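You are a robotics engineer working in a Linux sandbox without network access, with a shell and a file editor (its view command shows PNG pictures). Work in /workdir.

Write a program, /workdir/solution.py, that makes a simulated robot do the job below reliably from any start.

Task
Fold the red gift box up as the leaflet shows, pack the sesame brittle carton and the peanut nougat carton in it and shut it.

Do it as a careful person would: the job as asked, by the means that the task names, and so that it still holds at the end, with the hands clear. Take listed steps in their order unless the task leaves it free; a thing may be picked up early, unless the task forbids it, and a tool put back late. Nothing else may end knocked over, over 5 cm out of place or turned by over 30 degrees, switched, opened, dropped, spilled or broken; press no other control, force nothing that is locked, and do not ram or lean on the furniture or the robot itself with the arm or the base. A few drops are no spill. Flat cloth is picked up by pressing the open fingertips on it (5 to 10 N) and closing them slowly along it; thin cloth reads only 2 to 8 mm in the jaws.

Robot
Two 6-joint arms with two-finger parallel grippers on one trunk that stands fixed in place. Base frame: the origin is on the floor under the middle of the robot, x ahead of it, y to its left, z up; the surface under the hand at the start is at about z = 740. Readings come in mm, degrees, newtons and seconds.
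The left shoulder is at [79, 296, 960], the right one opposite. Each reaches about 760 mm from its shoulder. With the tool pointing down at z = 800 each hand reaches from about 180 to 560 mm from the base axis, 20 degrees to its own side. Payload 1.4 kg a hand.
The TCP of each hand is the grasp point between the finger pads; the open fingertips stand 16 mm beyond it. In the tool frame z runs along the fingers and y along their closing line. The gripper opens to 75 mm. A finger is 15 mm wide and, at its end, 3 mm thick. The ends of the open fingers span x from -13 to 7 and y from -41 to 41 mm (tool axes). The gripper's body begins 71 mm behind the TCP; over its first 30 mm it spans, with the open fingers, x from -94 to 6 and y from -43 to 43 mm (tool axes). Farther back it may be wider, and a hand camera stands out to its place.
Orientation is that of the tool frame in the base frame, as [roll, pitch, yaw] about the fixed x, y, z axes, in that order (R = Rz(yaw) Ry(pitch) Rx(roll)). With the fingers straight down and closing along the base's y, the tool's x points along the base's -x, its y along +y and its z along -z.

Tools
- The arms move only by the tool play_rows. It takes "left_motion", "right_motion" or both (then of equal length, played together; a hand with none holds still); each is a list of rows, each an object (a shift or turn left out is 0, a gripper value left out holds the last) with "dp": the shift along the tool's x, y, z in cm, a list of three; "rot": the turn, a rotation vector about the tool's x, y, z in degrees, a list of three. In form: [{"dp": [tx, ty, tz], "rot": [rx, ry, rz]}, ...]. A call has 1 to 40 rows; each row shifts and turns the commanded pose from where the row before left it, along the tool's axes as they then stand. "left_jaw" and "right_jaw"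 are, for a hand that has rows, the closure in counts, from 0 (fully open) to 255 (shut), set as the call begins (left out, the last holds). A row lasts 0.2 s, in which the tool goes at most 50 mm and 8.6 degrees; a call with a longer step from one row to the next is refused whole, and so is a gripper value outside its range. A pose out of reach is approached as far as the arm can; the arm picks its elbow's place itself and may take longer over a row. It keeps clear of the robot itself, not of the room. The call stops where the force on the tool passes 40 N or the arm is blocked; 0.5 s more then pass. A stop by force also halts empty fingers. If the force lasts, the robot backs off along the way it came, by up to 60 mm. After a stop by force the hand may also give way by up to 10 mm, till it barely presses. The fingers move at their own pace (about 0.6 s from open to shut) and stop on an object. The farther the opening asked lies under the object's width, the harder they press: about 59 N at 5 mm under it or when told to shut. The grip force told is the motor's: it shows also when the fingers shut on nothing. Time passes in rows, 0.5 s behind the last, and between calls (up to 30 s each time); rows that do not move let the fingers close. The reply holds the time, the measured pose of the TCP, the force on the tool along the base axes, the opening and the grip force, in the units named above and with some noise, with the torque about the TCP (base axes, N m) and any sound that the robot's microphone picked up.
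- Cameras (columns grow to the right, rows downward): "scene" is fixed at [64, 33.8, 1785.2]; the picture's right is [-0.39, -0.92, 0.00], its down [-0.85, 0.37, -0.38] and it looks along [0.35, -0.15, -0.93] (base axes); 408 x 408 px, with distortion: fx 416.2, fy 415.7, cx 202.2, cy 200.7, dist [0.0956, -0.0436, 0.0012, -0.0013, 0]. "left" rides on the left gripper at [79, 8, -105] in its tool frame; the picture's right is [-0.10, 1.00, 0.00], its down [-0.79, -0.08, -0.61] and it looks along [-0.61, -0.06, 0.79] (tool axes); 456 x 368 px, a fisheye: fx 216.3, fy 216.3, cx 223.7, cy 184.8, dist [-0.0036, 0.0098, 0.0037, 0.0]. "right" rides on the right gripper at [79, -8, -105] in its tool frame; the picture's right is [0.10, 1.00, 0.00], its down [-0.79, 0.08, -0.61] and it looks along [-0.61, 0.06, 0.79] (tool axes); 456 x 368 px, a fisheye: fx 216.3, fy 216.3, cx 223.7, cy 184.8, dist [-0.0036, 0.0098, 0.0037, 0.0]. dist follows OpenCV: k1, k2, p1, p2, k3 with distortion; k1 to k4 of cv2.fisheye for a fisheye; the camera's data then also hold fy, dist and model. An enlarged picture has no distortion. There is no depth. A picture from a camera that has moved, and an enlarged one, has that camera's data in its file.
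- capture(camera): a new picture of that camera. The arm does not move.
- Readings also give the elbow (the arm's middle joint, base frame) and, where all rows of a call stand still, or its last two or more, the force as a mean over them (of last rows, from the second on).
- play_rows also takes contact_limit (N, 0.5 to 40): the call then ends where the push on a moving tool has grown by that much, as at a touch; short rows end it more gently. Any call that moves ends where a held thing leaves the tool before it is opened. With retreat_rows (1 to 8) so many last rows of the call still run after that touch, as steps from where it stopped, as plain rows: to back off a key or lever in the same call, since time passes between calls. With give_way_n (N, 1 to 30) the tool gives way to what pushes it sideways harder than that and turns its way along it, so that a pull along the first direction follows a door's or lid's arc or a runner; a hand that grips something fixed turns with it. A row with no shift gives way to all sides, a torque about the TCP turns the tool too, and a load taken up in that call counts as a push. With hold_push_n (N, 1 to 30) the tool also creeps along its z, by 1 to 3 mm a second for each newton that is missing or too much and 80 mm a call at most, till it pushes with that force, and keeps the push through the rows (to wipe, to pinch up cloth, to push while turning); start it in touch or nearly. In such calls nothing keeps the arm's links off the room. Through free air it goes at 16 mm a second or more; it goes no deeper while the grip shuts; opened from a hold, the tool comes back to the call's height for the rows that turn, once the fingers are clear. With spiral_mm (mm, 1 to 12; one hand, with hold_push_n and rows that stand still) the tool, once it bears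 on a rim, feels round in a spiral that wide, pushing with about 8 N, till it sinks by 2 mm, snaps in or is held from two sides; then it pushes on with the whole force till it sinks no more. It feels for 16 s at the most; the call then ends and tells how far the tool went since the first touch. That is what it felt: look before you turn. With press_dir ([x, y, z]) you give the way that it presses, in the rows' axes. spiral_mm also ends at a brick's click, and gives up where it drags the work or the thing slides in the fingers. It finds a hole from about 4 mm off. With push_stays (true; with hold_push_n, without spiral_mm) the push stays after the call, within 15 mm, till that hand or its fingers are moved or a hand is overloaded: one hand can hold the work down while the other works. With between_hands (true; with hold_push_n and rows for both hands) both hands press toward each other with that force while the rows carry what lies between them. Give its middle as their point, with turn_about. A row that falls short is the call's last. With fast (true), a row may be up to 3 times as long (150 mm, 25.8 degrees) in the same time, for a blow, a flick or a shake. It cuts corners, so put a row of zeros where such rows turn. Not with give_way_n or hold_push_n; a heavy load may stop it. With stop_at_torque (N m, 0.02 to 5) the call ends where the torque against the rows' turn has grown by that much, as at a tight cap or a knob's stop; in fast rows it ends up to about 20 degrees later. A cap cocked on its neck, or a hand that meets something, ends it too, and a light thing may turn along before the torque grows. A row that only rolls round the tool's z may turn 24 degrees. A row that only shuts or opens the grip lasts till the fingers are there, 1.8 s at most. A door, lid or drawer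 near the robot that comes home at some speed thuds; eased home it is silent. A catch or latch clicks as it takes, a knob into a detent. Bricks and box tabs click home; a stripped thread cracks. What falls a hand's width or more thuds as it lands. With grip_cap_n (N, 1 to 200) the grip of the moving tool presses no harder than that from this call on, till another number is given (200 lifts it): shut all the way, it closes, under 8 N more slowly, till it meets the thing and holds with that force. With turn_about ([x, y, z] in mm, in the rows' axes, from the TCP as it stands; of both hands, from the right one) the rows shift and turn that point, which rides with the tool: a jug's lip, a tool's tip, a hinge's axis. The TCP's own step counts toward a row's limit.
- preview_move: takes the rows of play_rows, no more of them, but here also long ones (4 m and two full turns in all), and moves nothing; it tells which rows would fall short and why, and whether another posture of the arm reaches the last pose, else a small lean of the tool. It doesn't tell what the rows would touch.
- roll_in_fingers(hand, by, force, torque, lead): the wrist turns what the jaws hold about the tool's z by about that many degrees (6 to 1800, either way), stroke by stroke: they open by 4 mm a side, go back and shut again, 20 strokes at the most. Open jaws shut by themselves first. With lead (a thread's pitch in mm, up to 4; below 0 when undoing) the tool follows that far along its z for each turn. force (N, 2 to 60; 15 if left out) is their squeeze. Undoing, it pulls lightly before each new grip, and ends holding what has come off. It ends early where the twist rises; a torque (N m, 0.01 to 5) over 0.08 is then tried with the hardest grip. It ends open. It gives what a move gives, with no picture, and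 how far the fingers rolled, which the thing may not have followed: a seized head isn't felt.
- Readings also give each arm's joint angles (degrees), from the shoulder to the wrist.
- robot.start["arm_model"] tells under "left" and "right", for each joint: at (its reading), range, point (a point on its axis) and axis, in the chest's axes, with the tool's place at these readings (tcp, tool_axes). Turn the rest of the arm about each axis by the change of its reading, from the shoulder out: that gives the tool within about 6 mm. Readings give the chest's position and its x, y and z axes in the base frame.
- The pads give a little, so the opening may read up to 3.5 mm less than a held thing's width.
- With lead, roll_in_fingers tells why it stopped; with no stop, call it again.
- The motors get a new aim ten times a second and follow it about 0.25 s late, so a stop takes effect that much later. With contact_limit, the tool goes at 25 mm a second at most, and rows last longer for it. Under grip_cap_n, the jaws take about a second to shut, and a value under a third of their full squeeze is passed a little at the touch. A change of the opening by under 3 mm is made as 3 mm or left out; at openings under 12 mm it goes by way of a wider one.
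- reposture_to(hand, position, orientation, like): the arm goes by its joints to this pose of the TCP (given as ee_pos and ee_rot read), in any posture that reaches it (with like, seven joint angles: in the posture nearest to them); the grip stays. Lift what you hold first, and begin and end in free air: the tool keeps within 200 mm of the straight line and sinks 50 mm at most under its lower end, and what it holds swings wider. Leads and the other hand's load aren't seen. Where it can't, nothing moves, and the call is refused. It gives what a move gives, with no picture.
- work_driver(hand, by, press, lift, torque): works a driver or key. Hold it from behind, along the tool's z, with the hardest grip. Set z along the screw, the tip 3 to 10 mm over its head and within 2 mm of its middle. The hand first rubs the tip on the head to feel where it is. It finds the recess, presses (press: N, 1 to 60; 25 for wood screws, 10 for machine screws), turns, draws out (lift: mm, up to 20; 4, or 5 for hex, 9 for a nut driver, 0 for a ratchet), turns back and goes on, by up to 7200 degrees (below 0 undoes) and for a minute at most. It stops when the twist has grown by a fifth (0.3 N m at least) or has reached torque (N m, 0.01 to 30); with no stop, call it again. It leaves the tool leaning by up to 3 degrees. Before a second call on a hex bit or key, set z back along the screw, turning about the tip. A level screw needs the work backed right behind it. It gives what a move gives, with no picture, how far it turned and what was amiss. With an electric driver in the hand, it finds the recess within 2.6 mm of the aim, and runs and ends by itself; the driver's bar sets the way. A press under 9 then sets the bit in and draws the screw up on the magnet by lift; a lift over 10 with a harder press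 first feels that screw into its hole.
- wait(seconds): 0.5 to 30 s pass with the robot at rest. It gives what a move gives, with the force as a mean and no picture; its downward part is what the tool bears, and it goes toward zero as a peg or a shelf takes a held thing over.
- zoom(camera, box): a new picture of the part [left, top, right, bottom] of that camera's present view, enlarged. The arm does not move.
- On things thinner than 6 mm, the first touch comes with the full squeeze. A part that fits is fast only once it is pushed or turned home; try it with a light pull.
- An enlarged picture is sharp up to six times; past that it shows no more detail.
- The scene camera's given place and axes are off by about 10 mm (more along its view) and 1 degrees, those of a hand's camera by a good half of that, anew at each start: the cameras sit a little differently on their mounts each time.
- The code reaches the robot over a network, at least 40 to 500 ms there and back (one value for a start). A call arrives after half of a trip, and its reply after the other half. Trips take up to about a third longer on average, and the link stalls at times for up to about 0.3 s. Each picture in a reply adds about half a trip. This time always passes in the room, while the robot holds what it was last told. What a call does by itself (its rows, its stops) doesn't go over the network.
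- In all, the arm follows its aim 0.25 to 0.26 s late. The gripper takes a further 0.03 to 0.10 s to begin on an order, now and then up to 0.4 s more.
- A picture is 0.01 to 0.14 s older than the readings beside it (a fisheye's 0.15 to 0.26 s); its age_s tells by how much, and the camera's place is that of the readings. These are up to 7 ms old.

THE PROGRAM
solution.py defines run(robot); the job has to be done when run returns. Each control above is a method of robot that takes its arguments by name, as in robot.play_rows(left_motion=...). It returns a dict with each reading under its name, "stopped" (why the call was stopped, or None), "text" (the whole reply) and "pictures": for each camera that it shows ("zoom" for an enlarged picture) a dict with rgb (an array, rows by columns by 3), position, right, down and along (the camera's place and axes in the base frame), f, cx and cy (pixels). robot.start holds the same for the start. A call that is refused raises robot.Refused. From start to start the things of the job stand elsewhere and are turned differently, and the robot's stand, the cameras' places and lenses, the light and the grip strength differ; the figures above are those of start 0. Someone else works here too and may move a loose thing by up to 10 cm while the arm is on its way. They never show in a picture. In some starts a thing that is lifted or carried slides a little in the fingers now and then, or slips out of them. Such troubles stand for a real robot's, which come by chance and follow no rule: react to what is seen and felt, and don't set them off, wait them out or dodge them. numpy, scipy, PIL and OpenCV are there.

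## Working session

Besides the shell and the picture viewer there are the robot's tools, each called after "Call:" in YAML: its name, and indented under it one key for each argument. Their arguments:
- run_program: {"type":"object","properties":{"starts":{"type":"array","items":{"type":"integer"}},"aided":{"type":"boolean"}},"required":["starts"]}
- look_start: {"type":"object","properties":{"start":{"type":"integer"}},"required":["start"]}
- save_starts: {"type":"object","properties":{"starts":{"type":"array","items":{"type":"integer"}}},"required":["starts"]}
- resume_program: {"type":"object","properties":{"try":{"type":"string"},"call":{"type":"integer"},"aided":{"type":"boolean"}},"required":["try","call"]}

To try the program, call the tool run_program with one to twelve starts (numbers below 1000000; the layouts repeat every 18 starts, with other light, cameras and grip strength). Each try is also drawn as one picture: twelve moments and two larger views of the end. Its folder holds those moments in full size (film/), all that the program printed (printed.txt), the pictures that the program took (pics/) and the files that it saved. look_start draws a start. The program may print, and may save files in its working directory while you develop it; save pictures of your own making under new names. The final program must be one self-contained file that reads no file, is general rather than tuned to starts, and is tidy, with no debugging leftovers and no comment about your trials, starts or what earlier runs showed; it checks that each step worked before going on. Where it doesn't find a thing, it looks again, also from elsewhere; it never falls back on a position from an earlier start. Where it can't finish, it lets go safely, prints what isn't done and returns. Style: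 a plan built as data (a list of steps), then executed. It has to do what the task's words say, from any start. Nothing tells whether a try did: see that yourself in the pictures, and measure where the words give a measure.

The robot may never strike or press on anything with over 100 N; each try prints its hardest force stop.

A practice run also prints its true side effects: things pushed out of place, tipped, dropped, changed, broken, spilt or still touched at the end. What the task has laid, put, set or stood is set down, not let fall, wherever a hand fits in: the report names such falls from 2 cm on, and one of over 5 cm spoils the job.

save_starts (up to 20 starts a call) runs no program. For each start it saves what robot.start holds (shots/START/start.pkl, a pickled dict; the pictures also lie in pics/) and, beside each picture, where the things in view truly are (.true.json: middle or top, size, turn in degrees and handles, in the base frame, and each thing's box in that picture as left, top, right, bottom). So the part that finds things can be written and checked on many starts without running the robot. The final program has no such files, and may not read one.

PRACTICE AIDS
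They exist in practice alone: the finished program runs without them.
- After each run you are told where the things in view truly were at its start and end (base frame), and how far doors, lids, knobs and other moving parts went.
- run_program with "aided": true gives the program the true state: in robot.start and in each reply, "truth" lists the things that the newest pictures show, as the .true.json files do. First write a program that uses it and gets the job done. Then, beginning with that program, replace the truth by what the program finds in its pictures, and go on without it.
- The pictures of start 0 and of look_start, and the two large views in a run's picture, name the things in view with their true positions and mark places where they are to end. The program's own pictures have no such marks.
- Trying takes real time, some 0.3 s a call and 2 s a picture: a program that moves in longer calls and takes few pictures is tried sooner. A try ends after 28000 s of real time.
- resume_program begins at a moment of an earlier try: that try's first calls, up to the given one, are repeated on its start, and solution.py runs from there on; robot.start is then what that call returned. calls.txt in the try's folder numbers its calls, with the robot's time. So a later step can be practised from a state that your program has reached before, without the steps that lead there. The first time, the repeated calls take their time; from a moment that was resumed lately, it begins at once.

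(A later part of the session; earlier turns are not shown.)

```bash
cd /workdir && cat src/j_job.py src/b_blank.py
```

```text
# ---------------------------------------------------------------- folding and packing

def springs_back_to(angle):
    """Where a crease comes to rest that was bent this far."""
    return 0.6 * (angle - 13)


class Job(Bench):
    """The steps of the leaflet. Each begins and ends with both hands watching the box."""

    def __init__(self, robot):
        super().__init__(robot)
        self.laid_out = False
        self.locked = set()         # sides whose tabs have clicked home

    def lay_out(self):
        self.arrange(8, 3)
        self.learn_arms()
        self.laid_out = True

    def pin(self, hand, pose, force):
        """Presses the flat card to the table with this force."""
        self.go({hand: [backed_off(pose, 70), backed_off(pose, 9)]}, jaws={hand: 75})
        self.go({hand: [pose, pushing(pose, force)]}, speed=20)

    def unpin(self, hand, pose):
        self.go({hand: [pose, backed_off(pose, 80)]}, speed=100)

    def bend(self, hand, pose, angles, force, most):
        """Pushes a crease through these angles, as hard as it takes to keep up; returns the angle reached."""
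        for angle in angles:
            waypoint, way = pose(angle), (pose(angle + 1) - pose(angle - 1))[:3] / 2
            for _ in range(3):
                self.go({hand: [pushing(waypoint, force * unit(way))]}, speed=50)
                lag = (waypoint[:3] - self.rig.felt(hand, waypoint[9:])) @ unit(way)
                force = np.clip(force + np.clip(0.12 * lag, -1, 1.2), 0, most)
                if lag < 5:
                    break
        return angle - lag / np.linalg.norm(way)

    def prise(self, hand, fold, edge, out, heading, lean, top):
        """Catches a flat panel's free edge on one finger and swings it up by about top degrees."""
        out, edge = vec(out, 0), vec(edge, 0)
        radius = (edge[:2] - PANELS[fold][1]) @ out[:2]
        lean = lean + 7 * out[:2]
        point = lowest(heading, lean)
        point[1] = 15 * np.sign(tool(heading)[:, 1] @ out)

        def at(outward, z, inward=0.0, upward=0.0):
            return aim(edge + outward * out + z * UP, heading, lean, upward * UP - inward * out, point)

        self.go({hand: [at(-5, 45)]}, jaws={hand: 30}, rest=1)
        self.check_unmoved(hand)
        angle = max(0, self.angle(fold))
        gap = radius * sin(angle)

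        def on_arc(angle, force, along):
            outward = radius * (cos(angle) - 1) - gap * sin(7)
            return at(outward, radius * sin(angle) - gap, force * cos(along), 2 - force * sin(along))

        start = on_arc(angle, 0, 0)[:3] @ out - edge @ out
        self.go({hand: [at(start + 3, 9)]}, speed=60)
        self.go({hand: [at(start + 3, 0), at(start + 3, -0.5, 0, -4), at(start - 1, -0.5, 10, -4), at(start - 1, -0.5, 10, -2)]},
                speed=22)
        for _ in range(5):
            ahead = np.linspace(angle, min(top + 4, angle + 20), 4)[1:]
            self.go({hand: [on_arc(a, 10, max(angle, a - 8)) for a in ahead]}, speed=40)
            angle = np.degrees(np.arcsin(np.clip((self.rig.felt(hand, point)[2] + gap) / radius, 0, 1)))
            if angle > top - 8:
                break
        self.go({hand: [pushing(on_arc(angle, 0, 0), (0, 0, 2)), at(8, radius * sin(angle)), at(8, 70)]}, speed=70)
        return springs_back_to(angle)

    def lift_front_wall(self):
        self.pin('right', ON_BACK_WALL, (0, -3, -20))
        rest = self.prise('left', 'front', (30, -111.8), (0, -1), 0, (18, 0), 54)
        self.unpin('right', ON_BACK_WALL)
        return {'front': rest}

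    def lift_wing(self):
        self.pin('left', ON_LID, (-3, 0, -20))
        self.go({'right': [aim((170, 110, 90), -80, (15, -15))]})
        rest = self.prise('right', 'right wing', (119.7, 166), (1, 0), -90, (0, -15), 22)
        self.unpin('left', ON_LID)
        return {'right wing': rest}

    def pinch_flat_wing(self):
        """Slips a finger under the wing of the flat lid, turns the wing up and takes it."""
        axes = tool(*lid_lift(0, 0, 45)[3:6])

        def lower_finger(at, back=0.0, force=(0, 0, 0)):
            return aim_axes(at, axes, force, vec(1, -12, 15.5 - back))

        self.pin('left', ON_LID, (0, 0, -12))
        self.go({'right': [aim((180, 110, 90), -80, (35, -15)), lower_finger((130, 166, 40))]}, jaws={'right': 24}, rest=1)
        self.check_unmoved('right')
        self.go({'right': [lower_finger((126, 166, 9))]}, speed=60)
        self.go({'right': [lower_finger((125, 166, 2.5), 0, (0, 0, -1)), lower_finger((112, 166, 2.5), 0, (-3, 0, -1))]}, speed=20)
        path = [lower_finger(folded(wing=wing).place('right wing', (119.7, 166, 0)), back)
                for wing, back in ((20, 7), (30, 9), (40, 12), (46, 16))]
        deep = aim_axes(folded(wing=46).place('right wing', (98, 166, 0)), axes, point=vec(0, -12, 8))
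        self.go({'right': path + [deep]}, speed=40)
        self.pinch({'right': lid_lift(0, 0, 45)}, cap=5, speed=20)
        self.unpin('left', ON_LID)
        self.pin('left', ON_SIDE_WALL, (0, 0, -15))

    def raise_back_wall(self):
        """Lifts the lid by its wing and so bends the back wall well past upright, for it springs back."""
        if self.angle('back') < 10:
            self.pinch_flat_wing()
        else:
            self.pin('left', ON_SIDE_WALL, (0, 0, -15))
            self.check_unmoved('right')
            pose = lid_lift(self.angle('back'), self.angle('lid'), self.angle('right wing'))
            self.go({'right': [backed_off(pose, 50), pose]}, jaws={'right': 30}, speed=80)
            self.pinch({'right': pose}, cap=5)
        self.go({'right': [lid_lift(back, lid, wing, 1) for back, lid, wing in
                           ((15, 5, 45), (30, 9, 45), (45, 11, 45), (60, 13, 45), (75, 15, 42))
                           if back > min(self.angle('back'), 70)]}, speed=40)
        self.pinch({'right': lid_lift(75, 15, 42, 1)})
        reached = self.bend('right', lambda back: lid_lift(back, np.interp(back, [70, 146], [87, 103]) - back, 42),
                            (85, 97, 109, 121, 132, 143), 3.5, 9)
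        self.rig.call('wait', seconds=25)
        self.go({'right': [lid_lift(125, -33, 35), lid_lift(105, -24, 30), lid_lift(92, -18, 25)]}, speed=40)
        self.rig.jaws({'right': 30})
        self.go({'right': [backed_off(lid_lift(92, -18, 25), 55)]})
        self.unpin('left', ON_SIDE_WALL)
        return {'back': springs_back_to(reached) + 10, 'lid': -24, 'right wing': 24}

    def raise_front_wall(self):
        self.pin('left', ON_SIDE_WALL, (0, 0, -15))
        self.check_unmoved('right')
        self.go({'right': [aim(at, 0, (10, -25)) for at in ((60, -130, 100), (30, -125, 12))]}, jaws={'right': 0})
        self.go({'right': [aim((30, -108, 12), 0, (10, -25))] + [front_push(a) for a in range(35, 111, 15)]}, speed=50)
        reached = self.bend('right', front_push, (125, 138, 148), 3.2, 9)
        self.rig.call('wait', seconds=25)
        self.go({'right': [backed_off(front_push(a), 0) for a in (120, 100, 75)] + [aim((40, -80, 110), 0, (10, -25))]}, speed=80)
        self.unpin('left', ON_SIDE_WALL)
        return {'front': springs_back_to(reached) + 10}

    def fold_ear(self, hand, wall):
        def push(angle):
            return ear_push(wall, angle)

        way = 1 if wall == 'front' else -1
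        self.pin(other(hand), ON_SIDE_WALL, (0, 0, -15))
        self.check_unmoved(hand)
        first = -5 if wall == 'front' else -15
        behind, after = backed_off(shifted(push(first), y=-20 * way), 0), backed_off(push(72), 0)
        over, clear = ((30, 0, 55), (35, 0, 55)) if wall == 'front' else ((50, -5, 45), (50, -25, 50))
        self.go({hand: [shifted(behind, *over), behind]}, jaws={hand: 0})
        self.go({hand: [push(angle) for angle in np.linspace(first, 112, 7)]}, speed=50)
        reached = self.bend(hand, push, (131, 149, 164), 1.2, 3)
        self.go({hand: [backed_off(push(angle), 0) for angle in (140, 112, 92)] + [after, shifted(after, *clear)]}, speed=70)
        self.unpin(other(hand), ON_SIDE_WALL)
        return {f'{hand} {wall} ear': springs_back_to(reached) - 4, wall: self.angle(wall) - 7}

    def straighten_back_wall(self):
        """The ears have pressed the back wall outward; one of them serves to pull it upright."""
        self.pin('right', ON_SIDE_WALL, (0, 0, -15))
        self.check_unmoved('left')
        back, ear = self.angle('back'), self.angle('left back ear')
        taken, pulled = ear_pinch(back, ear), ear_pinch(92, ear, (0, -0.3, -1.5))
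        self.go({'left': [shifted(taken, 0, -25, 50), taken]}, jaws={'left': 26})
        self.pinch({'left': taken}, cap=20)
        self.go({'left': [ear_pinch((back + 92) / 2, ear), pulled]}, speed=30, rest=1)
        self.rig.jaws({'left': 26})
        self.go({'left': [shifted(backed_off(pulled, 0), 0, -25, 50)]})
        self.unpin('right', ON_SIDE_WALL)
        return {'back': 86}

    def raise_side_wall(self, side):
        """One hand tips the box by its front wall, so that the other gets under the side wall."""
        def low(x, z):
            return aim((x, -18, z), -90, (47, -18))

        holder = other(side)
        self.pinch_front_wall(holder)
        self.look([side], drift=4, expect={'front': 90})
        self.go({side: [low(225, 70), low(212, 14)], holder: [wall_pinch(tilt=7)]}, jaws={side: 0}, rest=1)
        self.go({side: [low(182, 14)]}, speed=60)
        self.go({side: [side_push(25, 3, 0.3)], holder: [wall_pinch()]}, speed=40)
        self.go({side: [side_push(a, a / 9, 0.6) for a in (40, 55, 70, 80, 92)] + [side_push(90, 35, 1)]}, speed=60, rest=10)
        path = [side_push(a, 10, 0) for a in (80, 60, 40)]
        self.go({side: path + [shifted(path[-1], 35, 0, 25), aim((200, -50, 170), -30, (15, -10))]}, speed=80)
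        self.free_front_wall(holder)
        return {side + ' outer': 47, side + ' top': 4, side + ' inner': 4, 'front': 82}

    def roll_inner_wall(self, side):
        """Rolls the inner wall over into the box, squeezes it to the outer one and presses its tabs home."""
        holder, rig = other(side), self.rig
        self.pinch_front_wall(holder)
        self.look([side], drift=4, expect={'front': 90})
        outer = self.angle(side + ' outer')
        inner = outer + self.angle(side + ' top') + self.angle(side + ' inner')
        start = shifted(side_roll(inner - 4, outer - 4), x=14)
        self.go({side: [shifted(start, 15, 0, 60), start]}, jaws={side: 50})
        self.go({side: [side_roll(a, min(90, a - inner + outer - 2), 0.8)
                        for a in np.linspace(inner + 2, max(120, inner + 10), 4)]}, speed=60, rest=1)
        self.bend(side, side_roll, [a for a in (140, 160, 180, 200, 218) if a > min(inner + 10, 210)], 1.2, 5)
        self.free_front_wall(holder)
        self.go({side: [side_squeeze(68, 26), side_squeeze(68)]}, jaws={side: 26}, speed=40)
        for closure in range(3):
            self.go({side: [side_squeeze()]}, jaws={side: closure}, grip_cap_n=200, speed=30, rest=4)
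            if rig.opening(side) < 6.7 and rig.reading[side + '_grip_force'] > 30:
                break
        for force in (4, 13, 16, 19, 22):
            self.go({side: [side_squeeze(force=force)]}, jaws={side: 0}, grip_cap_n=7, speed=30, rest=3)
            if 'click' in rig.reading['text']:
                self.locked.add(side)
                break
        here = side_squeeze(z=rig.felt(side)[2])
        self.go({side: [here]})
        self.go({side: [here]}, jaws={side: 24}, rest=4, grip_cap_n=200)
        self.go({side: [shifted(side_squeeze(z=95), y=-25)]})
        angles = (90, 90, 90) if side in self.locked else (60, 50, 50)
        return {'front': 89, **{f'{side} {part}': angle for part, angle in zip(('outer', 'top', 'inner'), angles)}}

    def stands_locked(self, side):
        return side in self.locked and self.angle(side + ' outer') > 82

    def pack(self, name):
        """Lays a carton in the box: the first along the back wall, the second before it."""
        if name not in self.cartons:
            self.find_carton(name)
        first = not any(self.in_box(key) for key in CARTONS)
        y, tilt = (26, -17) if first else (-23, 8)
        hand, lean, size = self.take(name)

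        def over(x, y, z, tilt=0.0):
            waypoint = aim_axes((x, y, z), turn((1, 0, 0), -tilt) @ tool(0, lean, 0), point=HELD)
            return in_room(hand, waypoint, self.belief.pose)

        beside = vec(over(215, -10, 45)[:3], self.carried[1][3:])
        self.carry(name, size, [beside, over(205, -25, 92)], rest=1)
        self.check_unmoved(other(hand))
        self.carry(name, size, [over(0, 0, 92), over(0, 0.8 * y, 72, tilt), over(0, y, 45, tilt)], speed=90)
        self.set_down(name, size, over(0, y, CARD + 1 + 9 * cos(tilt) + 20 * abs(sin(tilt)), tilt),
                      [over(0, 0.8 * y, 45, tilt), over(0, 0.4 * y, 70, tilt / 2), over(0, -5, 105)])

    def fold_wings(self):
        """Each hand bends its wing past square, in turn, while the other steadies the lid."""
        def both(right, left, **options):
            self.go({'right': right, 'left': left}, **options)

        def at(wing, lid=-12):
            return wing_pinch(lid, wing, 1)

        taken = {hand: wing_pinch(self.angle('lid'), self.angle(hand + ' wing')) for hand in HANDS}
        self.go({hand: [backed_off(pose, 50), pose] for hand, pose in taken.items()}, jaws=dict.fromkeys(HANDS, 30), speed=80, rest=1)
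        self.pinch(taken)
        both([at(25, -20), at(45)], [at(25, -20), at(45)], speed=70)
        both([at(45)], [at(wing) for wing in (65, 85, 108)], speed=70, rest=25)
        both([at(wing) for wing in (45, 45, 65, 85, 108)], [at(80), at(55)], speed=70, rest=25)
        both([at(80, -3), at(55, -3)], [at(55, -3)], speed=70)
        last = wing_pinch(-3, 55)
        both([last], [last], jaws=dict.fromkeys(HANDS, 30), rest=3)
        both([backed_off(last, 50)], [backed_off(last, 50)])
        return {'left wing': 55, 'right wing': 55, 'lid': -17}

    def fold_tuck(self):
        taken = tuck_pinch(self.angle('lid'), self.angle('tuck'))
        self.go({'right': [shifted(taken, 80, -30, 0), shifted(taken, x=42), taken]}, jaws={'right': 30}, speed=100, rest=1)
        self.pinch({'right': taken})
        self.go({'right': [tuck_pinch(*key) for key in ((-10, 30), (-18, 60, 1), (-30, 90, 2), (-42, 112, 2))
                           if key[1] > self.angle('tuck')]}, speed=60)
        self.rig.call('wait', seconds=20)
        last = tuck_pinch(-4, 62)
        self.go({'right': [tuck_pinch(-25, 85), last]}, speed=60)
        self.go({'right': [last]}, jaws={'right': 30}, rest=3)
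        self.go({'right': [shifted(last, x=45), shifted(last, 110, -30, 0)]})
        return {'tuck': 64, 'lid': -15, 'right wing': 50}

    def enter_wings(self):
        """Both hands press the wings in and lower the lid till the wings are between the side walls."""
        def both(path, **options):
            self.go(dict.fromkeys(HANDS, path), **options)

        lid = min(self.angle('lid'), 20)
        both([lid_corner(lid, 75, 8, 25), lid_corner(lid, 42, 8), lid_corner(lid, 30, 4)], jaws=dict.fromkeys(HANDS, 50), speed=80, rest=1)
        path = [lid_corner(lid + 3, 18, 1, force=(-0.3, -0.5, -0.5))]
        path += [lid_corner(angle, out, force=(-0.7, -0.5, -0.5)) for angle, out in ((lid + 8, 8), (0, 0), (15, 0), (30, 0)) if angle > lid + 4]
        both(path + [lid_corner(angle, up=4, force=(-0.6, -0.6, -1)) for angle in (45, 58)], speed=50, rest=1)
        both([lid_corner(58, 12, up=4, force=(0, 0, -0.7))], speed=40, rest=20)
        both([lid_corner(58, 12, 10, 4), lid_corner(58, 20, 25, 4), lid_corner(58, 100, 25, 4)], speed=50)
        return {'lid': 35, 'left wing': 87, 'right wing': 87, 'tuck': self.angle('tuck')}

    def shut_lid(self):
        """Squeezes the tuck under, leads it in behind the front wall and presses the lid down."""
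        def grip(lid, tuck, force=0.0):
            self.go({'right': [ridge_grip(lid, tuck, force=force)]}, jaws={'right': ridge_span(tuck)}, speed=40, rest=1)

        lid, tuck = self.angle('lid'), self.angle('tuck')
        self.go({'left': [ASIDE]})
        path = [ridge_grip(angle, tuck, -4) for angle in (lid - 14, lid, (lid + 54) / 2, 54)]
        self.go({'right': [shifted(path[0], 90, 0, 10), path[0]]}, jaws={'right': ridge_span(tuck)}, speed=100, grip_cap_n=200)
        self.go({'right': path[1:]}, speed=50, rest=1)
        for angle in (80, 95, 106, 116, 126):
            grip(54, angle, np.interp(angle, [80, 126], [0, 1.5]))
        grip(62, 126, 1.5)
        grip(69, 120, 1.5)
        opening = ridge_span(120) + 8
        self.rig.jaws({'right': opening})
        self.go({'right': [lid_press(69, opening, 1)]}, speed=40)
        self.go({'right': [lid_press(80, opening, 2), lid_press(90, opening, 3)]}, speed=30, rest=5)
        self.go({'right': [shifted(lid_press(90, opening), z=50)]})
        return {'lid': 88, 'tuck': 90}


# ---------------------------------------------------------------- the blank

CARD = 1.6


def blank_panels():
    """name: (parent, point on its crease, axis of its crease, outline), on the flat blank."""
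    def rect(x0, x1, y0, y1):
        return [(x0, y0), (x1, y0), (x1, y1), (x0, y1)]

    def mirrored(points, sx, sy=1):
        return [(sx * x, sy * y) for x, y in points]

    ear = [(76, 55.9), (121, 55.9), (124.9, 59.8), (124.9, 94), (100.4, 108.3), (76, 110)]
    wing = [(70, 113.2), (77, 114.2), (86, 118), (94.4, 124.2), (103, 133.2), (119.7, 157.5), (119.7, 194), (70, 211.8)]
    tuck = [(66, 216.4), (66, 247.5), (64.2, 255.6), (59.3, 262.8), (52.3, 267.6), (44, 269.3)]
    inner = [(141, -51.2), (197, -48.2), (197, 48.2), (141, 51.2)]
    panels = {'floor': (None, None, None, rect(-78, 78, -53.5, 53.5)),
              'front': ('floor', (0, -53.5), (-1, 0), rect(-76, 76, -111.8, -53.5)),
              'back': ('floor', (0, 53.5), (1, 0), rect(-76, 76, 53.5, 111.6)),
              'lid': ('back', (0, 111.6), (1, 0), rect(-70.3, 70.3, 111.6, 216.4)),
              'tuck': ('lid', (0, 216.4), (1, 0), tuck + mirrored(tuck[::-1], -1))}
    for side, s in (('left', -1), ('right', 1)):
        axis = (0, -s)
        panels[side + ' outer'] = ('floor', (s * 78, 0), axis, mirrored(rect(78, 136.2, -54.3, 54.3), s))
        panels[side + ' top'] = (side + ' outer', (s * 136.2, 0), axis, mirrored(rect(136.2, 141, -51.3, 51.3), s))
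        panels[side + ' inner'] = (side + ' top', (s * 141, 0), axis, mirrored(inner, s))
        panels[side + ' front ear'] = ('front', (s * 76, 0), axis, mirrored(ear, s, -1))
        panels[side + ' back ear'] = ('back', (s * 76, 0), axis, mirrored(ear, s))
        panels[side + ' wing'] = ('lid', (s * 70, 0), axis, mirrored(wing, s))
    return panels


def anticlockwise(points):
    p = np.array(points, float)
    q = np.roll(p, -1, 0)
    return p if (p[:, 0] * q[:, 1] - p[:, 1] * q[:, 0]).sum() > 0 else p[::-1]


def within(outline, points):
    """Which points lie within a convex outline that runs anticlockwise."""
    side = np.roll(outline, -1, 0) - outline
    out = np.c_[side[:, 1], -side[:, 0]]
    return (points @ out.T - (outline * out).sum(1)).max(1) <= 0


PANELS = blank_panels()
NAMES = list(PANELS)
FOLDS = NAMES[1:]
OUTLINES = [anticlockwise(PANELS[name][3]) for name in NAMES]


def carried_by():
    """1 where the panel (row) moves with the fold (column)."""
    table = np.zeros((len(NAMES), len(FOLDS)))
    for row, name in enumerate(NAMES):
        while name != 'floor':
            table[row, FOLDS.index(name)] = 1
            name = PANELS[name][0]
    return table


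def edge_samples(gap=4.0):
    """Rows of panel number, place and direction along all straight edges of the blank."""
    rows = []
    for i, outline in enumerate(OUTLINES):
        for a, b in zip(outline, np.roll(outline, -1, 0)):
            length, d = np.linalg.norm(b - a), unit(b - a)
            count = max(1, int((length - 3) / gap))
            for u in (np.arange(count) + 0.5) / count:
                p = a + d * (1.5 + u * (length - 3))
                notch = NAMES[i] == 'front' and p[1] < -111 and abs(p[0]) < 13
                tab = abs(p[0]) > 196 and 16 < abs(p[1]) < 41
                if not notch and not tab:
                    rows.append((i, *p, *d))
    return np.array(rows)


def ring(corners, gap=16.0):
    """An outline with points at most gap apart, so that it bends with a lens."""
    return np.vstack([np.linspace(a, b, int(np.linalg.norm(b - a) / gap) + 1, endpoint=False)
                      for a, b in zip(corners, np.roll(corners, -1, 0))])


CARRIED = carried_by()
EDGES = edge_samples()
RINGS = [ring(outline) for outline in OUTLINES]


class Shape:
    """The blank in the box frame with its creases at the given angles."""

    def __init__(self, angles):
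        self.rot, self.shift, self.pivot, self.axis = [np.eye(3)], [np.zeros(3)], [], []
        for name, angle in zip(FOLDS, angles):
            parent, at, axis, _ = PANELS[name]
            rot, shift = self.rot[NAMES.index(parent)], self.shift[NAMES.index(parent)]
            at, axis = vec(at, CARD / 2), vec(axis, 0)
            fold = turn(axis, angle)
            self.rot.append(rot @ fold)
            self.shift.append(shift + rot @ (at - fold @ at))
            self.pivot.append(shift + rot @ at)
            self.axis.append(rot @ axis)
        self.rot, self.shift, self.pivot, self.axis = map(np.array, (self.rot, self.shift, self.pivot, self.axis))

    def place(self, name, point):
        """Where a point of the flat blank has got to with its panel."""
        i = NAMES.index(name)
        return self.rot[i] @ vec(point) + self.shift[i]

    def normal(self, name):
        """The way that a panel's inner face looks."""
        return self.rot[NAMES.index(name)][:, 2]

    def rings(self):
        return [points @ rot[:, :2].T + shift + rot[:, 2] * CARD / 2
                for points, rot, shift in zip(RINGS, self.rot, self.shift)]

    def first_hit(self, origin, rays):
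        """How far along each ray the nearest panel is (inf for none)."""
        best = np.full(len(rays), np.inf)
        for outline, rot, shift in zip(OUTLINES, self.rot, self.shift):
            o, d = (origin - shift) @ rot, rays @ rot
            far = (CARD / 2 - o[2]) / np.where(np.abs(d[:, 2]) < 1e-9, 1e-9, d[:, 2])
            best = np.where(within(outline, o[:2] + far[:, None] * d[:, :2]) & (far > 0) & (far < best), far, best)
        return best
```

```bash
cd /workdir && cat src/d_arm.py src/e_belief.py src/c_view.py; cat dev/prev.py
```

```text
# ---------------------------------------------------------------- the arms

TIP = np.array([1.0, 0.0, 16.0])                            # end of the shut fingers, in the tool frame
STIFFNESS = np.radians([80, 80, 80, 10, 10, 10]) * 1000     # N mm for each degree that a joint trails
STICTION = np.array([0.28, 0.85, 0.45, 0.52, 0.57, 0.42])   # degrees by which a moving joint trails
BACKLASH = np.array([0.18, 0.05, 0.03, 0.08, 0.06, 0.04])
SAG = np.array([0.0, 0.054, 0.138, 0.2, 0.6, 0.0]) / 1000   # degrees unseen by the motor, for each N mm
# What a start changes: joint offsets, shift and tilt of the arm's base, shift and tilt of the camera.
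ARM_ERROR = vec(np.zeros(9), -0.15, -0.9, np.zeros(7))
ARM_SPREAD = vec(1, 1, 1, 4, 1.5, 2.5, [15] * 3, 0.3, 0.3, 0.1, [8] * 3, [0.6] * 3)


class Arm:
    """One arm's kinematics, as its motors read them and as they truly are."""
    JOINTS = [0, 1, 3, 4, 5, 6]

    def __init__(self, model, chest, axes):
        axes = np.array(axes, float).T
        self.zero = np.array(model['at'])[self.JOINTS]
        self.limits = np.array(model['range'])[self.JOINTS] + [1.0, -1.0]
        self.points = np.array(model['point'])[self.JOINTS] @ axes.T + chest
        self.axes = unit(np.array(model['axis'])[self.JOINTS] @ axes.T)
        self.tcp = axes @ model['tcp'] + chest
        self.tcp_rot = matrix(rotvec(axes @ np.array(model['tool_axes']).T))
        self.error = ARM_ERROR.copy()

    def chain(self, q):
        """The tool's place and axes, and a point and the axis of each joint."""
        rot, shift, points, axes = np.eye(3), np.zeros(3), [], []
        for axis, point, angle in zip(self.axes, self.points, q - self.zero):
            points.append(rot @ point + shift)
            axes.append(rot @ axis)
            step = turn(axis, angle)
            rot, shift = rot @ step, shift + rot @ (point - step @ point)
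        return rot @ self.tcp + shift, rot @ self.tcp_rot, np.array(points), np.array(axes)

    def sag(self, q):
        p, rot, points, axes = self.chain(q)
        masses = [((points[1] + points[2]) / 2, 1.3, 2), ((points[2] + points[3]) / 2, 1.0, 3), (points[4], 0.45, 4),
                  (points[5], 0.4, 5), (p + rot @ vec(-22, 0, -111), 0.85, 6)]
        torque = np.zeros(6)
        for centre, mass, joints in masses:
            torque[:joints] -= 9.81 * mass * np.cross(axes[:joints], centre - points[:joints])[:, 2]
        return SAG * torque

    def base(self):
        rot = matrix(self.error[9:12])
        return rot, self.points[0] - rot @ self.points[0] + self.error[6:9]

    def true_chain(self, q, lead=0.0):
        """Like chain, but in truth, for readings q of joints that last moved the way of lead."""
        p, rot, points, axes = self.chain(q + self.error[:6] + self.sag(q) - BACKLASH * lead)
        tilt, shift = self.base()
        return tilt @ p + shift, tilt @ rot, points @ tilt.T + shift, axes @ tilt.T

    def solve(self, p, rot, point, q):
        """The readings, searched from q, at which a point of the tool truly is at p and the tool has these axes.

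        At a joint's limit the axes may be a little off. None if the pose is out of reach.
        """
        tilt, shift = self.base()
        p, rot, bias = tilt.T @ (p - shift), tilt.T @ rot, self.error[:6] + self.sag(q)
        for lever in [200] * 25 + [15] * 10:
            at, now, points, axes = self.chain(q + bias)
            at = at + now @ point
            miss = vec(p - at, lever * np.radians(rotvec(rot @ now.T)))
            jac = np.vstack([np.cross(axes, at - points).T, lever * axes.T])
            free = np.ones(6, bool)
            for _ in range(2):
                step = np.linalg.solve((jac * free).T @ (jac * free) + lever / 8 * np.eye(6), (jac * free).T @ miss)
                free &= np.where(step > 0, q < self.limits[:, 1], q > self.limits[:, 0])
            q = np.clip(q + np.degrees(step * min(1, 0.4 / (np.abs(step).max() + 1e-9))), *self.limits.T)
            if np.abs(miss).max() < 0.05:
                break
        if np.linalg.norm(miss[:3]) < 2 and np.degrees(np.linalg.norm(miss[3:]) / lever) < 12:
            return np.clip(q + bias - self.error[:6] - self.sag(q), *self.limits.T)
        return None

    def room(self, q):
        """Degrees to the nearest joint limit."""
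        return np.minimum(q - self.limits[:, 0], self.limits[:, 1] - q).min()


# ---------------------------------------------------------------- what the pictures have shown so far

class Belief:
    """A Kalman filter over the errors of the arms and cameras, the box's place and the angle of each crease."""
    ARM = {'left': slice(0, 18), 'right': slice(18, 36)}
    BOX, ANGLES, BLANK = slice(36, 39), slice(39, None), slice(36, None)

    def __init__(self, arms):
        self.arms = arms
        self.mean = vec(ARM_ERROR, ARM_ERROR, np.zeros(3 + len(FOLDS)))
        self.cov = np.diag(vec(ARM_SPREAD, ARM_SPREAD, 50, 50, 20, [0.3] * len(FOLDS)) ** 2)
        for hand in HANDS:
            arms[hand].error = self.mean[self.ARM[hand]]

    @property
    def pose(self):
        return self.mean[self.BOX].copy()

    @property
    def origin(self):
        return vec(self.mean[self.BOX][:2], TABLE)

    @property
    def yaw(self):
        return self.mean[self.BOX][2]

    @property
    def shape(self):
        return Shape(self.mean[self.ANGLES])

    def angle(self, fold):
        return self.mean[self.ANGLES][FOLDS.index(fold)]

    def to_box(self, point):
        return (point - self.origin) @ turn(UP, self.yaw)

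    def assume(self, fold, angle, spread):
        """Forgets a crease's angle and takes this one."""
        i = self.ANGLES.start + FOLDS.index(fold)
        self.cov[i, :] = self.cov[:, i] = 0
        self.mean[i], self.cov[i, i] = angle, spread ** 2

    def loosen(self, mm):
        """The box may have slid by about so much, and the creases that are bent may have crept."""
        bent = np.abs(self.mean[self.ANGLES]) > 3
        self.cov[self.BLANK, self.BLANK] += np.diag(vec(mm, mm, mm / 2.5, 1.2 * bent)) ** 2

    def camera(self, shot):
        """A shot's camera in the room: place, axes, and how these shift and turn with the state."""
        jac = np.zeros((6, len(self.mean)))
        arm = self.arms[shot.camera]
        p, rot, points, axes = arm.true_chain(shot.q, shot.lead)
        given = rot @ shot.mount[1]
        place = p + rot @ shot.mount[0] + given @ arm.error[12:15]
        part = jac[:, self.ARM[shot.camera]]
        part[:3, :6], part[3:, :6] = np.radians(np.cross(axes, place - points)).T, axes.T
        part[:3, 6:9] = part[3:, 9:12] = np.eye(3)
        part[:3, 9:12] = np.radians(np.cross(np.eye(3), place - points[0])).T
        part[:3, 12:15] = part[3:, 15:18] = given
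        return place, given @ matrix(arm.error[15:18]), jac

    def put_in_room(self, shots):
        for shot in shots:
            shot.place, shot.rot, _ = self.camera(shot)

    def set_view(self, shot, local=np.zeros(6)):
        """Puts the shot's camera into the box frame and tells how it moves there with the state."""
        place, rot, jac = self.camera(shot)
        jac[:2, self.BOX.start:self.BOX.start + 2] = -np.eye(2)
        jac[:, self.BOX.start + 2] = -vec(np.radians(np.cross(UP, place - self.origin)), UP)
        back = turn(UP, -self.yaw)
        shot.place, shot.rot = self.to_box(place) + local[:3], matrix(local[3:]) @ back @ rot
        return np.vstack([back @ jac[:3], back @ jac[3:]])

    def fit(self, shot):
        """Lays the blank's outline on the picture's and learns from it; returns the share of it that matched."""
        size = len(self.mean)
        before = vec(self.mean, np.zeros(6))
        prior = np.diag(vec(np.zeros(size), [shot.play] * 3, [shot.play / 4] * 3) ** 2)
        prior[:size, :size] = self.cov
        firmness = np.linalg.inv(prior)
        state, share = before.copy(), 0.0
        for widen in (3, 2.5, 1.8, 1.2, 0.7, 0.4, 0.2, 0.1):
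            moves = np.c_[self.set_view(shot, state[size:]), np.eye(6)]
            shape = self.shape
            points, panel, pixels, normals, weight = outline_points(shot, shape)
            if len(points) < 10:
                share = 0.0
                break
            pull = np.stack([((shot.project(points + 0.1 * e) - pixels) * normals).sum(1) * 10 for e in np.eye(3)], 1)
            jac = -np.c_[pull, np.radians(np.cross(points - shot.place, pull))] @ moves
            swing = np.cross(shape.axis[None], points[:, None] - shape.pivot[None])
            jac[:, self.ANGLES.start:size] = np.radians(np.einsum('nkj,nj->nk', swing, pull)) * CARRIED[panel]
            reach = np.minimum(widen * np.sqrt(((jac @ prior) * jac).sum(1)), 12 * widen) + 2.5
            miss = find_edges(shot, pixels, normals, reach)
            found = np.isfinite(miss)
            miss, step = np.where(found, miss, 0), np.zeros(len(state))
            for scale in (2, 3, 4, 5, 5):
                trust = found * weight / ((1 + ((miss - jac @ step) * scale / reach) ** 2) * (0.6 + reach / 6)) ** 2
                gained = firmness + jac.T @ (jac * trust[:, None])
                step = np.linalg.solve(gained, jac.T @ (trust * miss) - firmness @ (state - before))
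            state += step
            self.mean[:] = state[:size]
            share = np.mean(found & (np.abs(miss - jac @ step) < 1))
        if share < 0.45:
            self.mean[:] = before[:size]
            self.set_view(shot)
        else:
            self.set_view(shot, state[size:])
            self.cov = np.linalg.inv(gained)[:size, :size]
        return share

    def finger_ray(self, shot, point):
        """The way from a hand's camera to a point of its tool, in the camera's axes."""
        error = self.arms[shot.camera].error
        return unit(((point - shot.mount[0]) @ shot.mount[1] - error[12:15]) @ matrix(error[15:18]))

    def learn_finger(self, shot, point, pixel):
        """Learns from where a known point of the tool shows in its own camera."""
        columns = np.arange(12, 18) + self.ARM[shot.camera].start
        before = self.mean.copy()
        for _ in range(3):
            expected = shot.lens(self.finger_ray(shot, point))
            jac = np.zeros((2, len(self.mean)))
            for i in columns:
                self.mean[i] += 0.01
                jac[:, i] = (shot.lens(self.finger_ray(shot, point)) - expected) / 0.01
                self.mean[i] -= 0.01
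            gain = self.cov @ jac.T @ np.linalg.inv(jac @ self.cov @ jac.T + (shot.focal[0] / 800) ** 2 * np.eye(2))
            self.mean[:] = before + gain @ (pixel - expected + jac @ (self.mean - before))
        self.cov -= gain @ jac @ self.cov


# ---------------------------------------------------------------- pictures

class View:
    """A picture with its lens and the camera's place and axes (right, down, along)."""

    def __init__(self, picture):
        self.rgb = picture['rgb']
        self.place = np.array(picture['position'], float)
        self.rot = matrix(rotvec(np.array([picture['right'], picture['down'], picture['along']], float).T))
        self.focal = np.array([picture['f'], picture.get('fy', picture['f'])])
        self.centre = np.array([picture['cx'], picture['cy']])
        self.fisheye = picture.get('model') == 'fisheye'
        self.dist = picture.get('dist')
        r, g, b = cv2.GaussianBlur(self.rgb.astype('f4'), (0, 0), 0.6).transpose(2, 0, 1)
        self.red = (r - np.maximum(g, b)) / (r + g + 12) - np.maximum(0, (g - b) / (r + 12) - 0.12)
        self.red_step = r - 1.17 * g
        dark = (np.maximum(r, np.maximum(g, b)) < 0.5 * np.percentile(r, 85)) & (self.red < 0.14)
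        self.dark = cv2.dilate(cv2.morphologyEx(dark.astype('u1'), cv2.MORPH_OPEN, np.ones((3, 3))), np.ones((5, 5)))

    @cached_property
    def colours(self):
        """Which pixels show the table, the box, each carton, other coloured things and glare."""
        rgb = cv2.GaussianBlur(self.rgb.astype('f4'), (0, 0), 0.7) + 1
        r, g, b = rgb.transpose(2, 0, 1)
        wood = (g > 0.72 * r) & (g < 1.06 * r) & (b > 0.55 * g) & (b < 0.92 * g) & (r > 70)
        r, g, b = (rgb / (np.median(rgb[wood], 0) if wood.any() else 150)).transpose(2, 0, 1)
        top, low = np.maximum(r, np.maximum(g, b)), np.minimum(r, np.minimum(g, b))
        return {'table': (top - low < 0.11 * top) & (top > 0.5) & (top < 1.25),
                'box': self.red > 0.18,
                'sesame brittle': (np.minimum(r, g) - b > 0.24 * top) & (np.abs(r - g) < 0.2 * top) & (top > 0.35),
                'peanut nougat': (g - r > 0.23 * top) & (b > 1.08 * g) & (b < 1.6 * g) & (b - r > 0.22),
                'other': ((g - np.maximum(r, b) > 0.1 * top) | (b > 1.7 * g) & (b - g > 0.25)) & (top > 0.35),
                'glare': top > 1.15}

    def evidence(self, thing):
        """1 where a pixel speaks for the thing, -1 where it speaks against it, 0 where the thing may be hidden."""
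        colours = self.colours
        if thing == 'box':
            rest = -1.0 * (~(colours['sesame brittle'] | colours['peanut nougat']) & (self.dark == 0))
        else:
            rest = np.where(colours['table'] | colours['box'] | colours['other'], -1, 0.4 * colours['glare'])
        return np.where(colours[thing], 1, rest).astype('f4')

    def covered(self, evidence, rings):
        """The sum of the evidence within the pictures of these outlines, and the number of pixels that it rests on."""
        mask = np.zeros(evidence.shape, 'u1')
        pixels = np.round(self.project(np.vstack(rings)) * 8).astype('i4')
        for outline in np.split(pixels, np.cumsum([len(points) for points in rings])[:-1]):
            cv2.fillPoly(mask, [outline], 1, shift=3)
        values = evidence[mask.view(bool)]
        return values.sum(), np.count_nonzero(values)

    def on_level(self, pixels, height):
        """The points of a level plane that these pixels show."""
        rays = self.rays(pixels)
        return self.place + rays * (height - self.place[2]) / np.minimum(rays[..., 2:], -0.05)

    def lens(self, x):
        """Pixels of points given in the camera's own axes."""
        k = self.dist
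        if self.fisheye:
            r = np.hypot(x[..., 0], x[..., 1]) + 1e-9
            t = np.arctan2(r, x[..., 2])
            u = x[..., :2] * (t * np.polyval([k[3], k[2], k[1], k[0], 1], np.minimum(t, 1.4) ** 2) / r)[..., None]
        else:
            u = x[..., :2] / np.maximum(x[..., 2:], 1e-3)
        return u * self.focal + self.centre

    def project(self, points):
        return self.lens((points - self.place) @ self.rot)

    def rays(self, pixels):
        want = (np.asarray(pixels, float) - self.centre) / self.focal
        u = want.copy()
        for _ in range(5):
            if self.fisheye:
                t = np.linalg.norm(u, axis=-1, keepdims=True) + 1e-9
                x = np.concatenate([u / t * np.sin(t), np.cos(t)], -1)
            else:
                x = np.concatenate([u, np.ones_like(u[..., :1])], -1)
            u = u + want - (self.lens(x) - self.centre) / self.focal
        return unit(x) @ self.rot.T

    def shows(self, pixels):
        height, width = self.rgb.shape[:2]
        framed = (pixels > 3).all(-1) & (pixels < [width - 4, height - 4]).all(-1)
        return framed & (np.linalg.norm(pixels - self.centre, axis=-1) < 228)


def sample(image, pixels):
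    flat = pixels.reshape(-1, pixels.shape[-2], 2).astype('f4')
    values = cv2.remap(image, flat[..., 0], flat[..., 1], cv2.INTER_LINEAR, borderMode=cv2.BORDER_REPLICATE)
    return values.reshape(pixels.shape[:-1] + image.shape[2:])


def outline_points(view, shape):
    """Points of the blank's edges that show against the background: place, panel, pixel and outward normal."""
    panel = EDGES[:, 0].astype(int)
    rot, shift = shape.rot[panel], shape.shift[panel]
    from_inside = np.einsum('ni,ni->n', view.place - shift, rot[:, :, 2]) > CARD / 2
    points = np.einsum('nij,nj->ni', rot, np.c_[EDGES[:, 1:3], from_inside * CARD]) + shift
    pixels = view.project(points)
    along = view.project(points + np.einsum('nij,nj->ni', rot[:, :, :2], EDGES[:, 3:5])) - pixels
    normals = unit(np.c_[-along[:, 1], along[:, 0]]) * np.where(from_inside, 1, -1)[:, None]
    keep = np.flatnonzero(view.shows(pixels) & ((points - view.place) @ view.rot[:, 2] > 5))
    for off in (1.5, 4, -2.5):
        if len(keep):
            hit = np.isfinite(shape.first_hit(view.place, view.rays(pixels[keep] + off * normals[keep])))
            keep = keep[hit == (off < 0)]
    if len(keep):
        keep = keep[sample(view.dark, pixels[keep]) == 0]
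    weight = np.minimum(1, np.linalg.norm(along[keep], axis=1) * 4 / 3)
    return points[keep], panel[keep], pixels[keep], normals[keep], weight


def find_edges(view, pixels, normals, reach):
    """How far along each normal, within its reach, the picture goes from red to not red (nan where it does not)."""
    span = np.ceil(reach.max()) + 3
    steps = np.arange(-span, span + 0.1, 0.5)
    at = pixels[:, None] + steps[None, :, None] * normals[:, None]
    red, level = np.clip(sample(view.red, at), 0.1, 0.3), sample(view.red_step, at)
    offs, at = steps[6:-6], at[:, 6:-6]
    fall = (level[:, 5:-7] - level[:, 7:-5]) / np.maximum(level[:, 1:-11], 8)
    good = red[:, :-12] + red[:, 2:-10] - red[:, 10:-2] - red[:, 12:] > 0.22
    good &= view.shows(at) & (sample(view.dark, at) == 0) & (np.abs(offs) <= reach[:, None])
    best = np.argmax(np.where(good, np.minimum(fall, 0.5) - 0.4 * np.abs(offs) / (reach[:, None] + 4), -9), 1)
    rows = np.arange(len(best))
    near = np.clip(best[:, None] + np.arange(-3, 4), 0, len(offs) - 1)
    weight = np.clip(fall[rows[:, None], near], 0, None) ** 2 + 1e-9
    return np.where(good[rows, best], (weight * offs[near]).sum(1) / weight.sum(1), np.nan)


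def finger_end(view, outward):
    """The pixel of the dark finger's very end in an enlarged picture; outward is the way that it points."""
    level = cv2.GaussianBlur(view.rgb[..., 0].astype('f4'), (0, 0), 1.0)
    dark = level < 0.6 * np.percentile(level, 3) + 0.4 * np.percentile(level, 45)
    count, labels, stats, _ = cv2.connectedComponentsWithStats(dark.astype('u1'))
    rooted = [i for i in range(1, count) if (labels[-1] == i).any() and not (labels[0] == i).any()]
    if not rooted:
        return None
    pixels = np.argwhere(labels == max(rooted, key=lambda i: stats[i, cv2.CC_STAT_AREA]))[:, ::-1]
    ahead = pixels @ outward
    end = pixels[ahead > ahead.max() - view.focal[0] / 120]
    end = end.mean(0) + (ahead.max() - (end @ outward).mean()) * outward
    radius = view.focal[0] / 12
    filled = (np.linalg.norm(pixels - end, axis=1) < radius).sum() / (np.pi * radius ** 2)
    return end if 0.12 < filled < 0.24 else None


import re
def run(robot):
    real=Rig(robot);real.move({h:[aim((320,s*250,950),180)] for h,s in zip(HANDS,(1,-1))},rest=2)
    REC=[];OP={h:75 for h in HANDS};TH=[1.5]
    def call(self,control,**k):
        for h in HANDS:
            if h+'_jaw' in k: OP[h]=max(TH[0],75*(1-k[h+'_jaw']/255))
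            self.reading[h+'_opening']=OP[h];self.reading[h+'_grip_force']=50
        self.reading['text']='click';self.reading['stopped']=None;return self.reading
    Rig.call=call;_j=Rig.joints;Rig.joints=lambda s,h:s.planned[h] if h in s.planned else _j(s,h)
    _row=Rig.row;ROWS={};_move=Rig.move
    def row(s,h,w): r=_row(s,h,w);ROWS[h].append(s.sent[h]);return r
    def move(s,paths,**k):
        for h in HANDS: ROWS[h]=[]
        _move(s,paths,**k);n=max(map(len,ROWS.values()));c=caller()
        for i in range(n-1,-1,-3): REC.append((c,{h:ROWS[h][i] if ROWS[h] else s.sent[h] for h in HANDS}))
        m=len(range(n-1,-1,-3));REC[-m:]=REC[-m:][::-1]
    Rig.row,Rig.move=row,move
    def look(s,hands=HANDS,drift=2,expect=None):
        for f,a in(expect or {}).items(): s.belief.assume(f,a,1)
        s.moved=0;return [None]
    Job.look=look;Rig.shot=lambda *a:None;Rig.learn_fingers=lambda *a:2;Belief.put_in_room=lambda *a:None
    for x,y,yaw in BOXES:
        job=Job(robot);b=job.belief;b.mean[b.BOX]=x,y,yaw;job.watch();C={CARTONS[0]:vec(x+200,y+175,0),CARTONS[1]:vec(x+200,y+240,0)}
        job.cartons={n:(p,CARTON) for n,p in C.items()};globals()['seek_carton']=lambda s,n,t:(C[n],CARTON)
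        def fc(n,shots=()): job.cartons[n]=(vec(x,y,0),CARTON)
        job.find_carton=fc;job.arrange=lambda *a:None;log('BOX',x,y,yaw)
        for st in make_plan()[1:]:
            REC.clear();TH[0]=38 if 'pack' in st.name else 1.5
            try: ex=st.action(job);job.watch();job.look(expect=ex)
            except Setback as e: log(st.name,'SETBACK',e);job.watch();continue
            W={}
            for i in range(0,len(REC),14):
                part=REC[i:i+14];M={}
                for h in HANDS:
                    P=[real.sent[h]]+[r[1][h] for r in part]
                    M[h+'_motion']=[{'dp':((q[0]-p[0])@p[1]/10).tolist(),'rot':rotvec(p[1].T@q[1]).tolist()} for p,q in zip(P,P[1:])]
                try: t=robot.preview_move(**M)['text']
                except robot.Refused as e: log('refused',e);continue
                if 'short' in t or 'body' in t: log('  ',st.name,sorted({r[0] for r in part}),t[:420].replace('\n',' '))
    _print('done')
BOXES=[(290,0,-90),(320,0,-90),(350,0,-90),(400,0,-90)]
```

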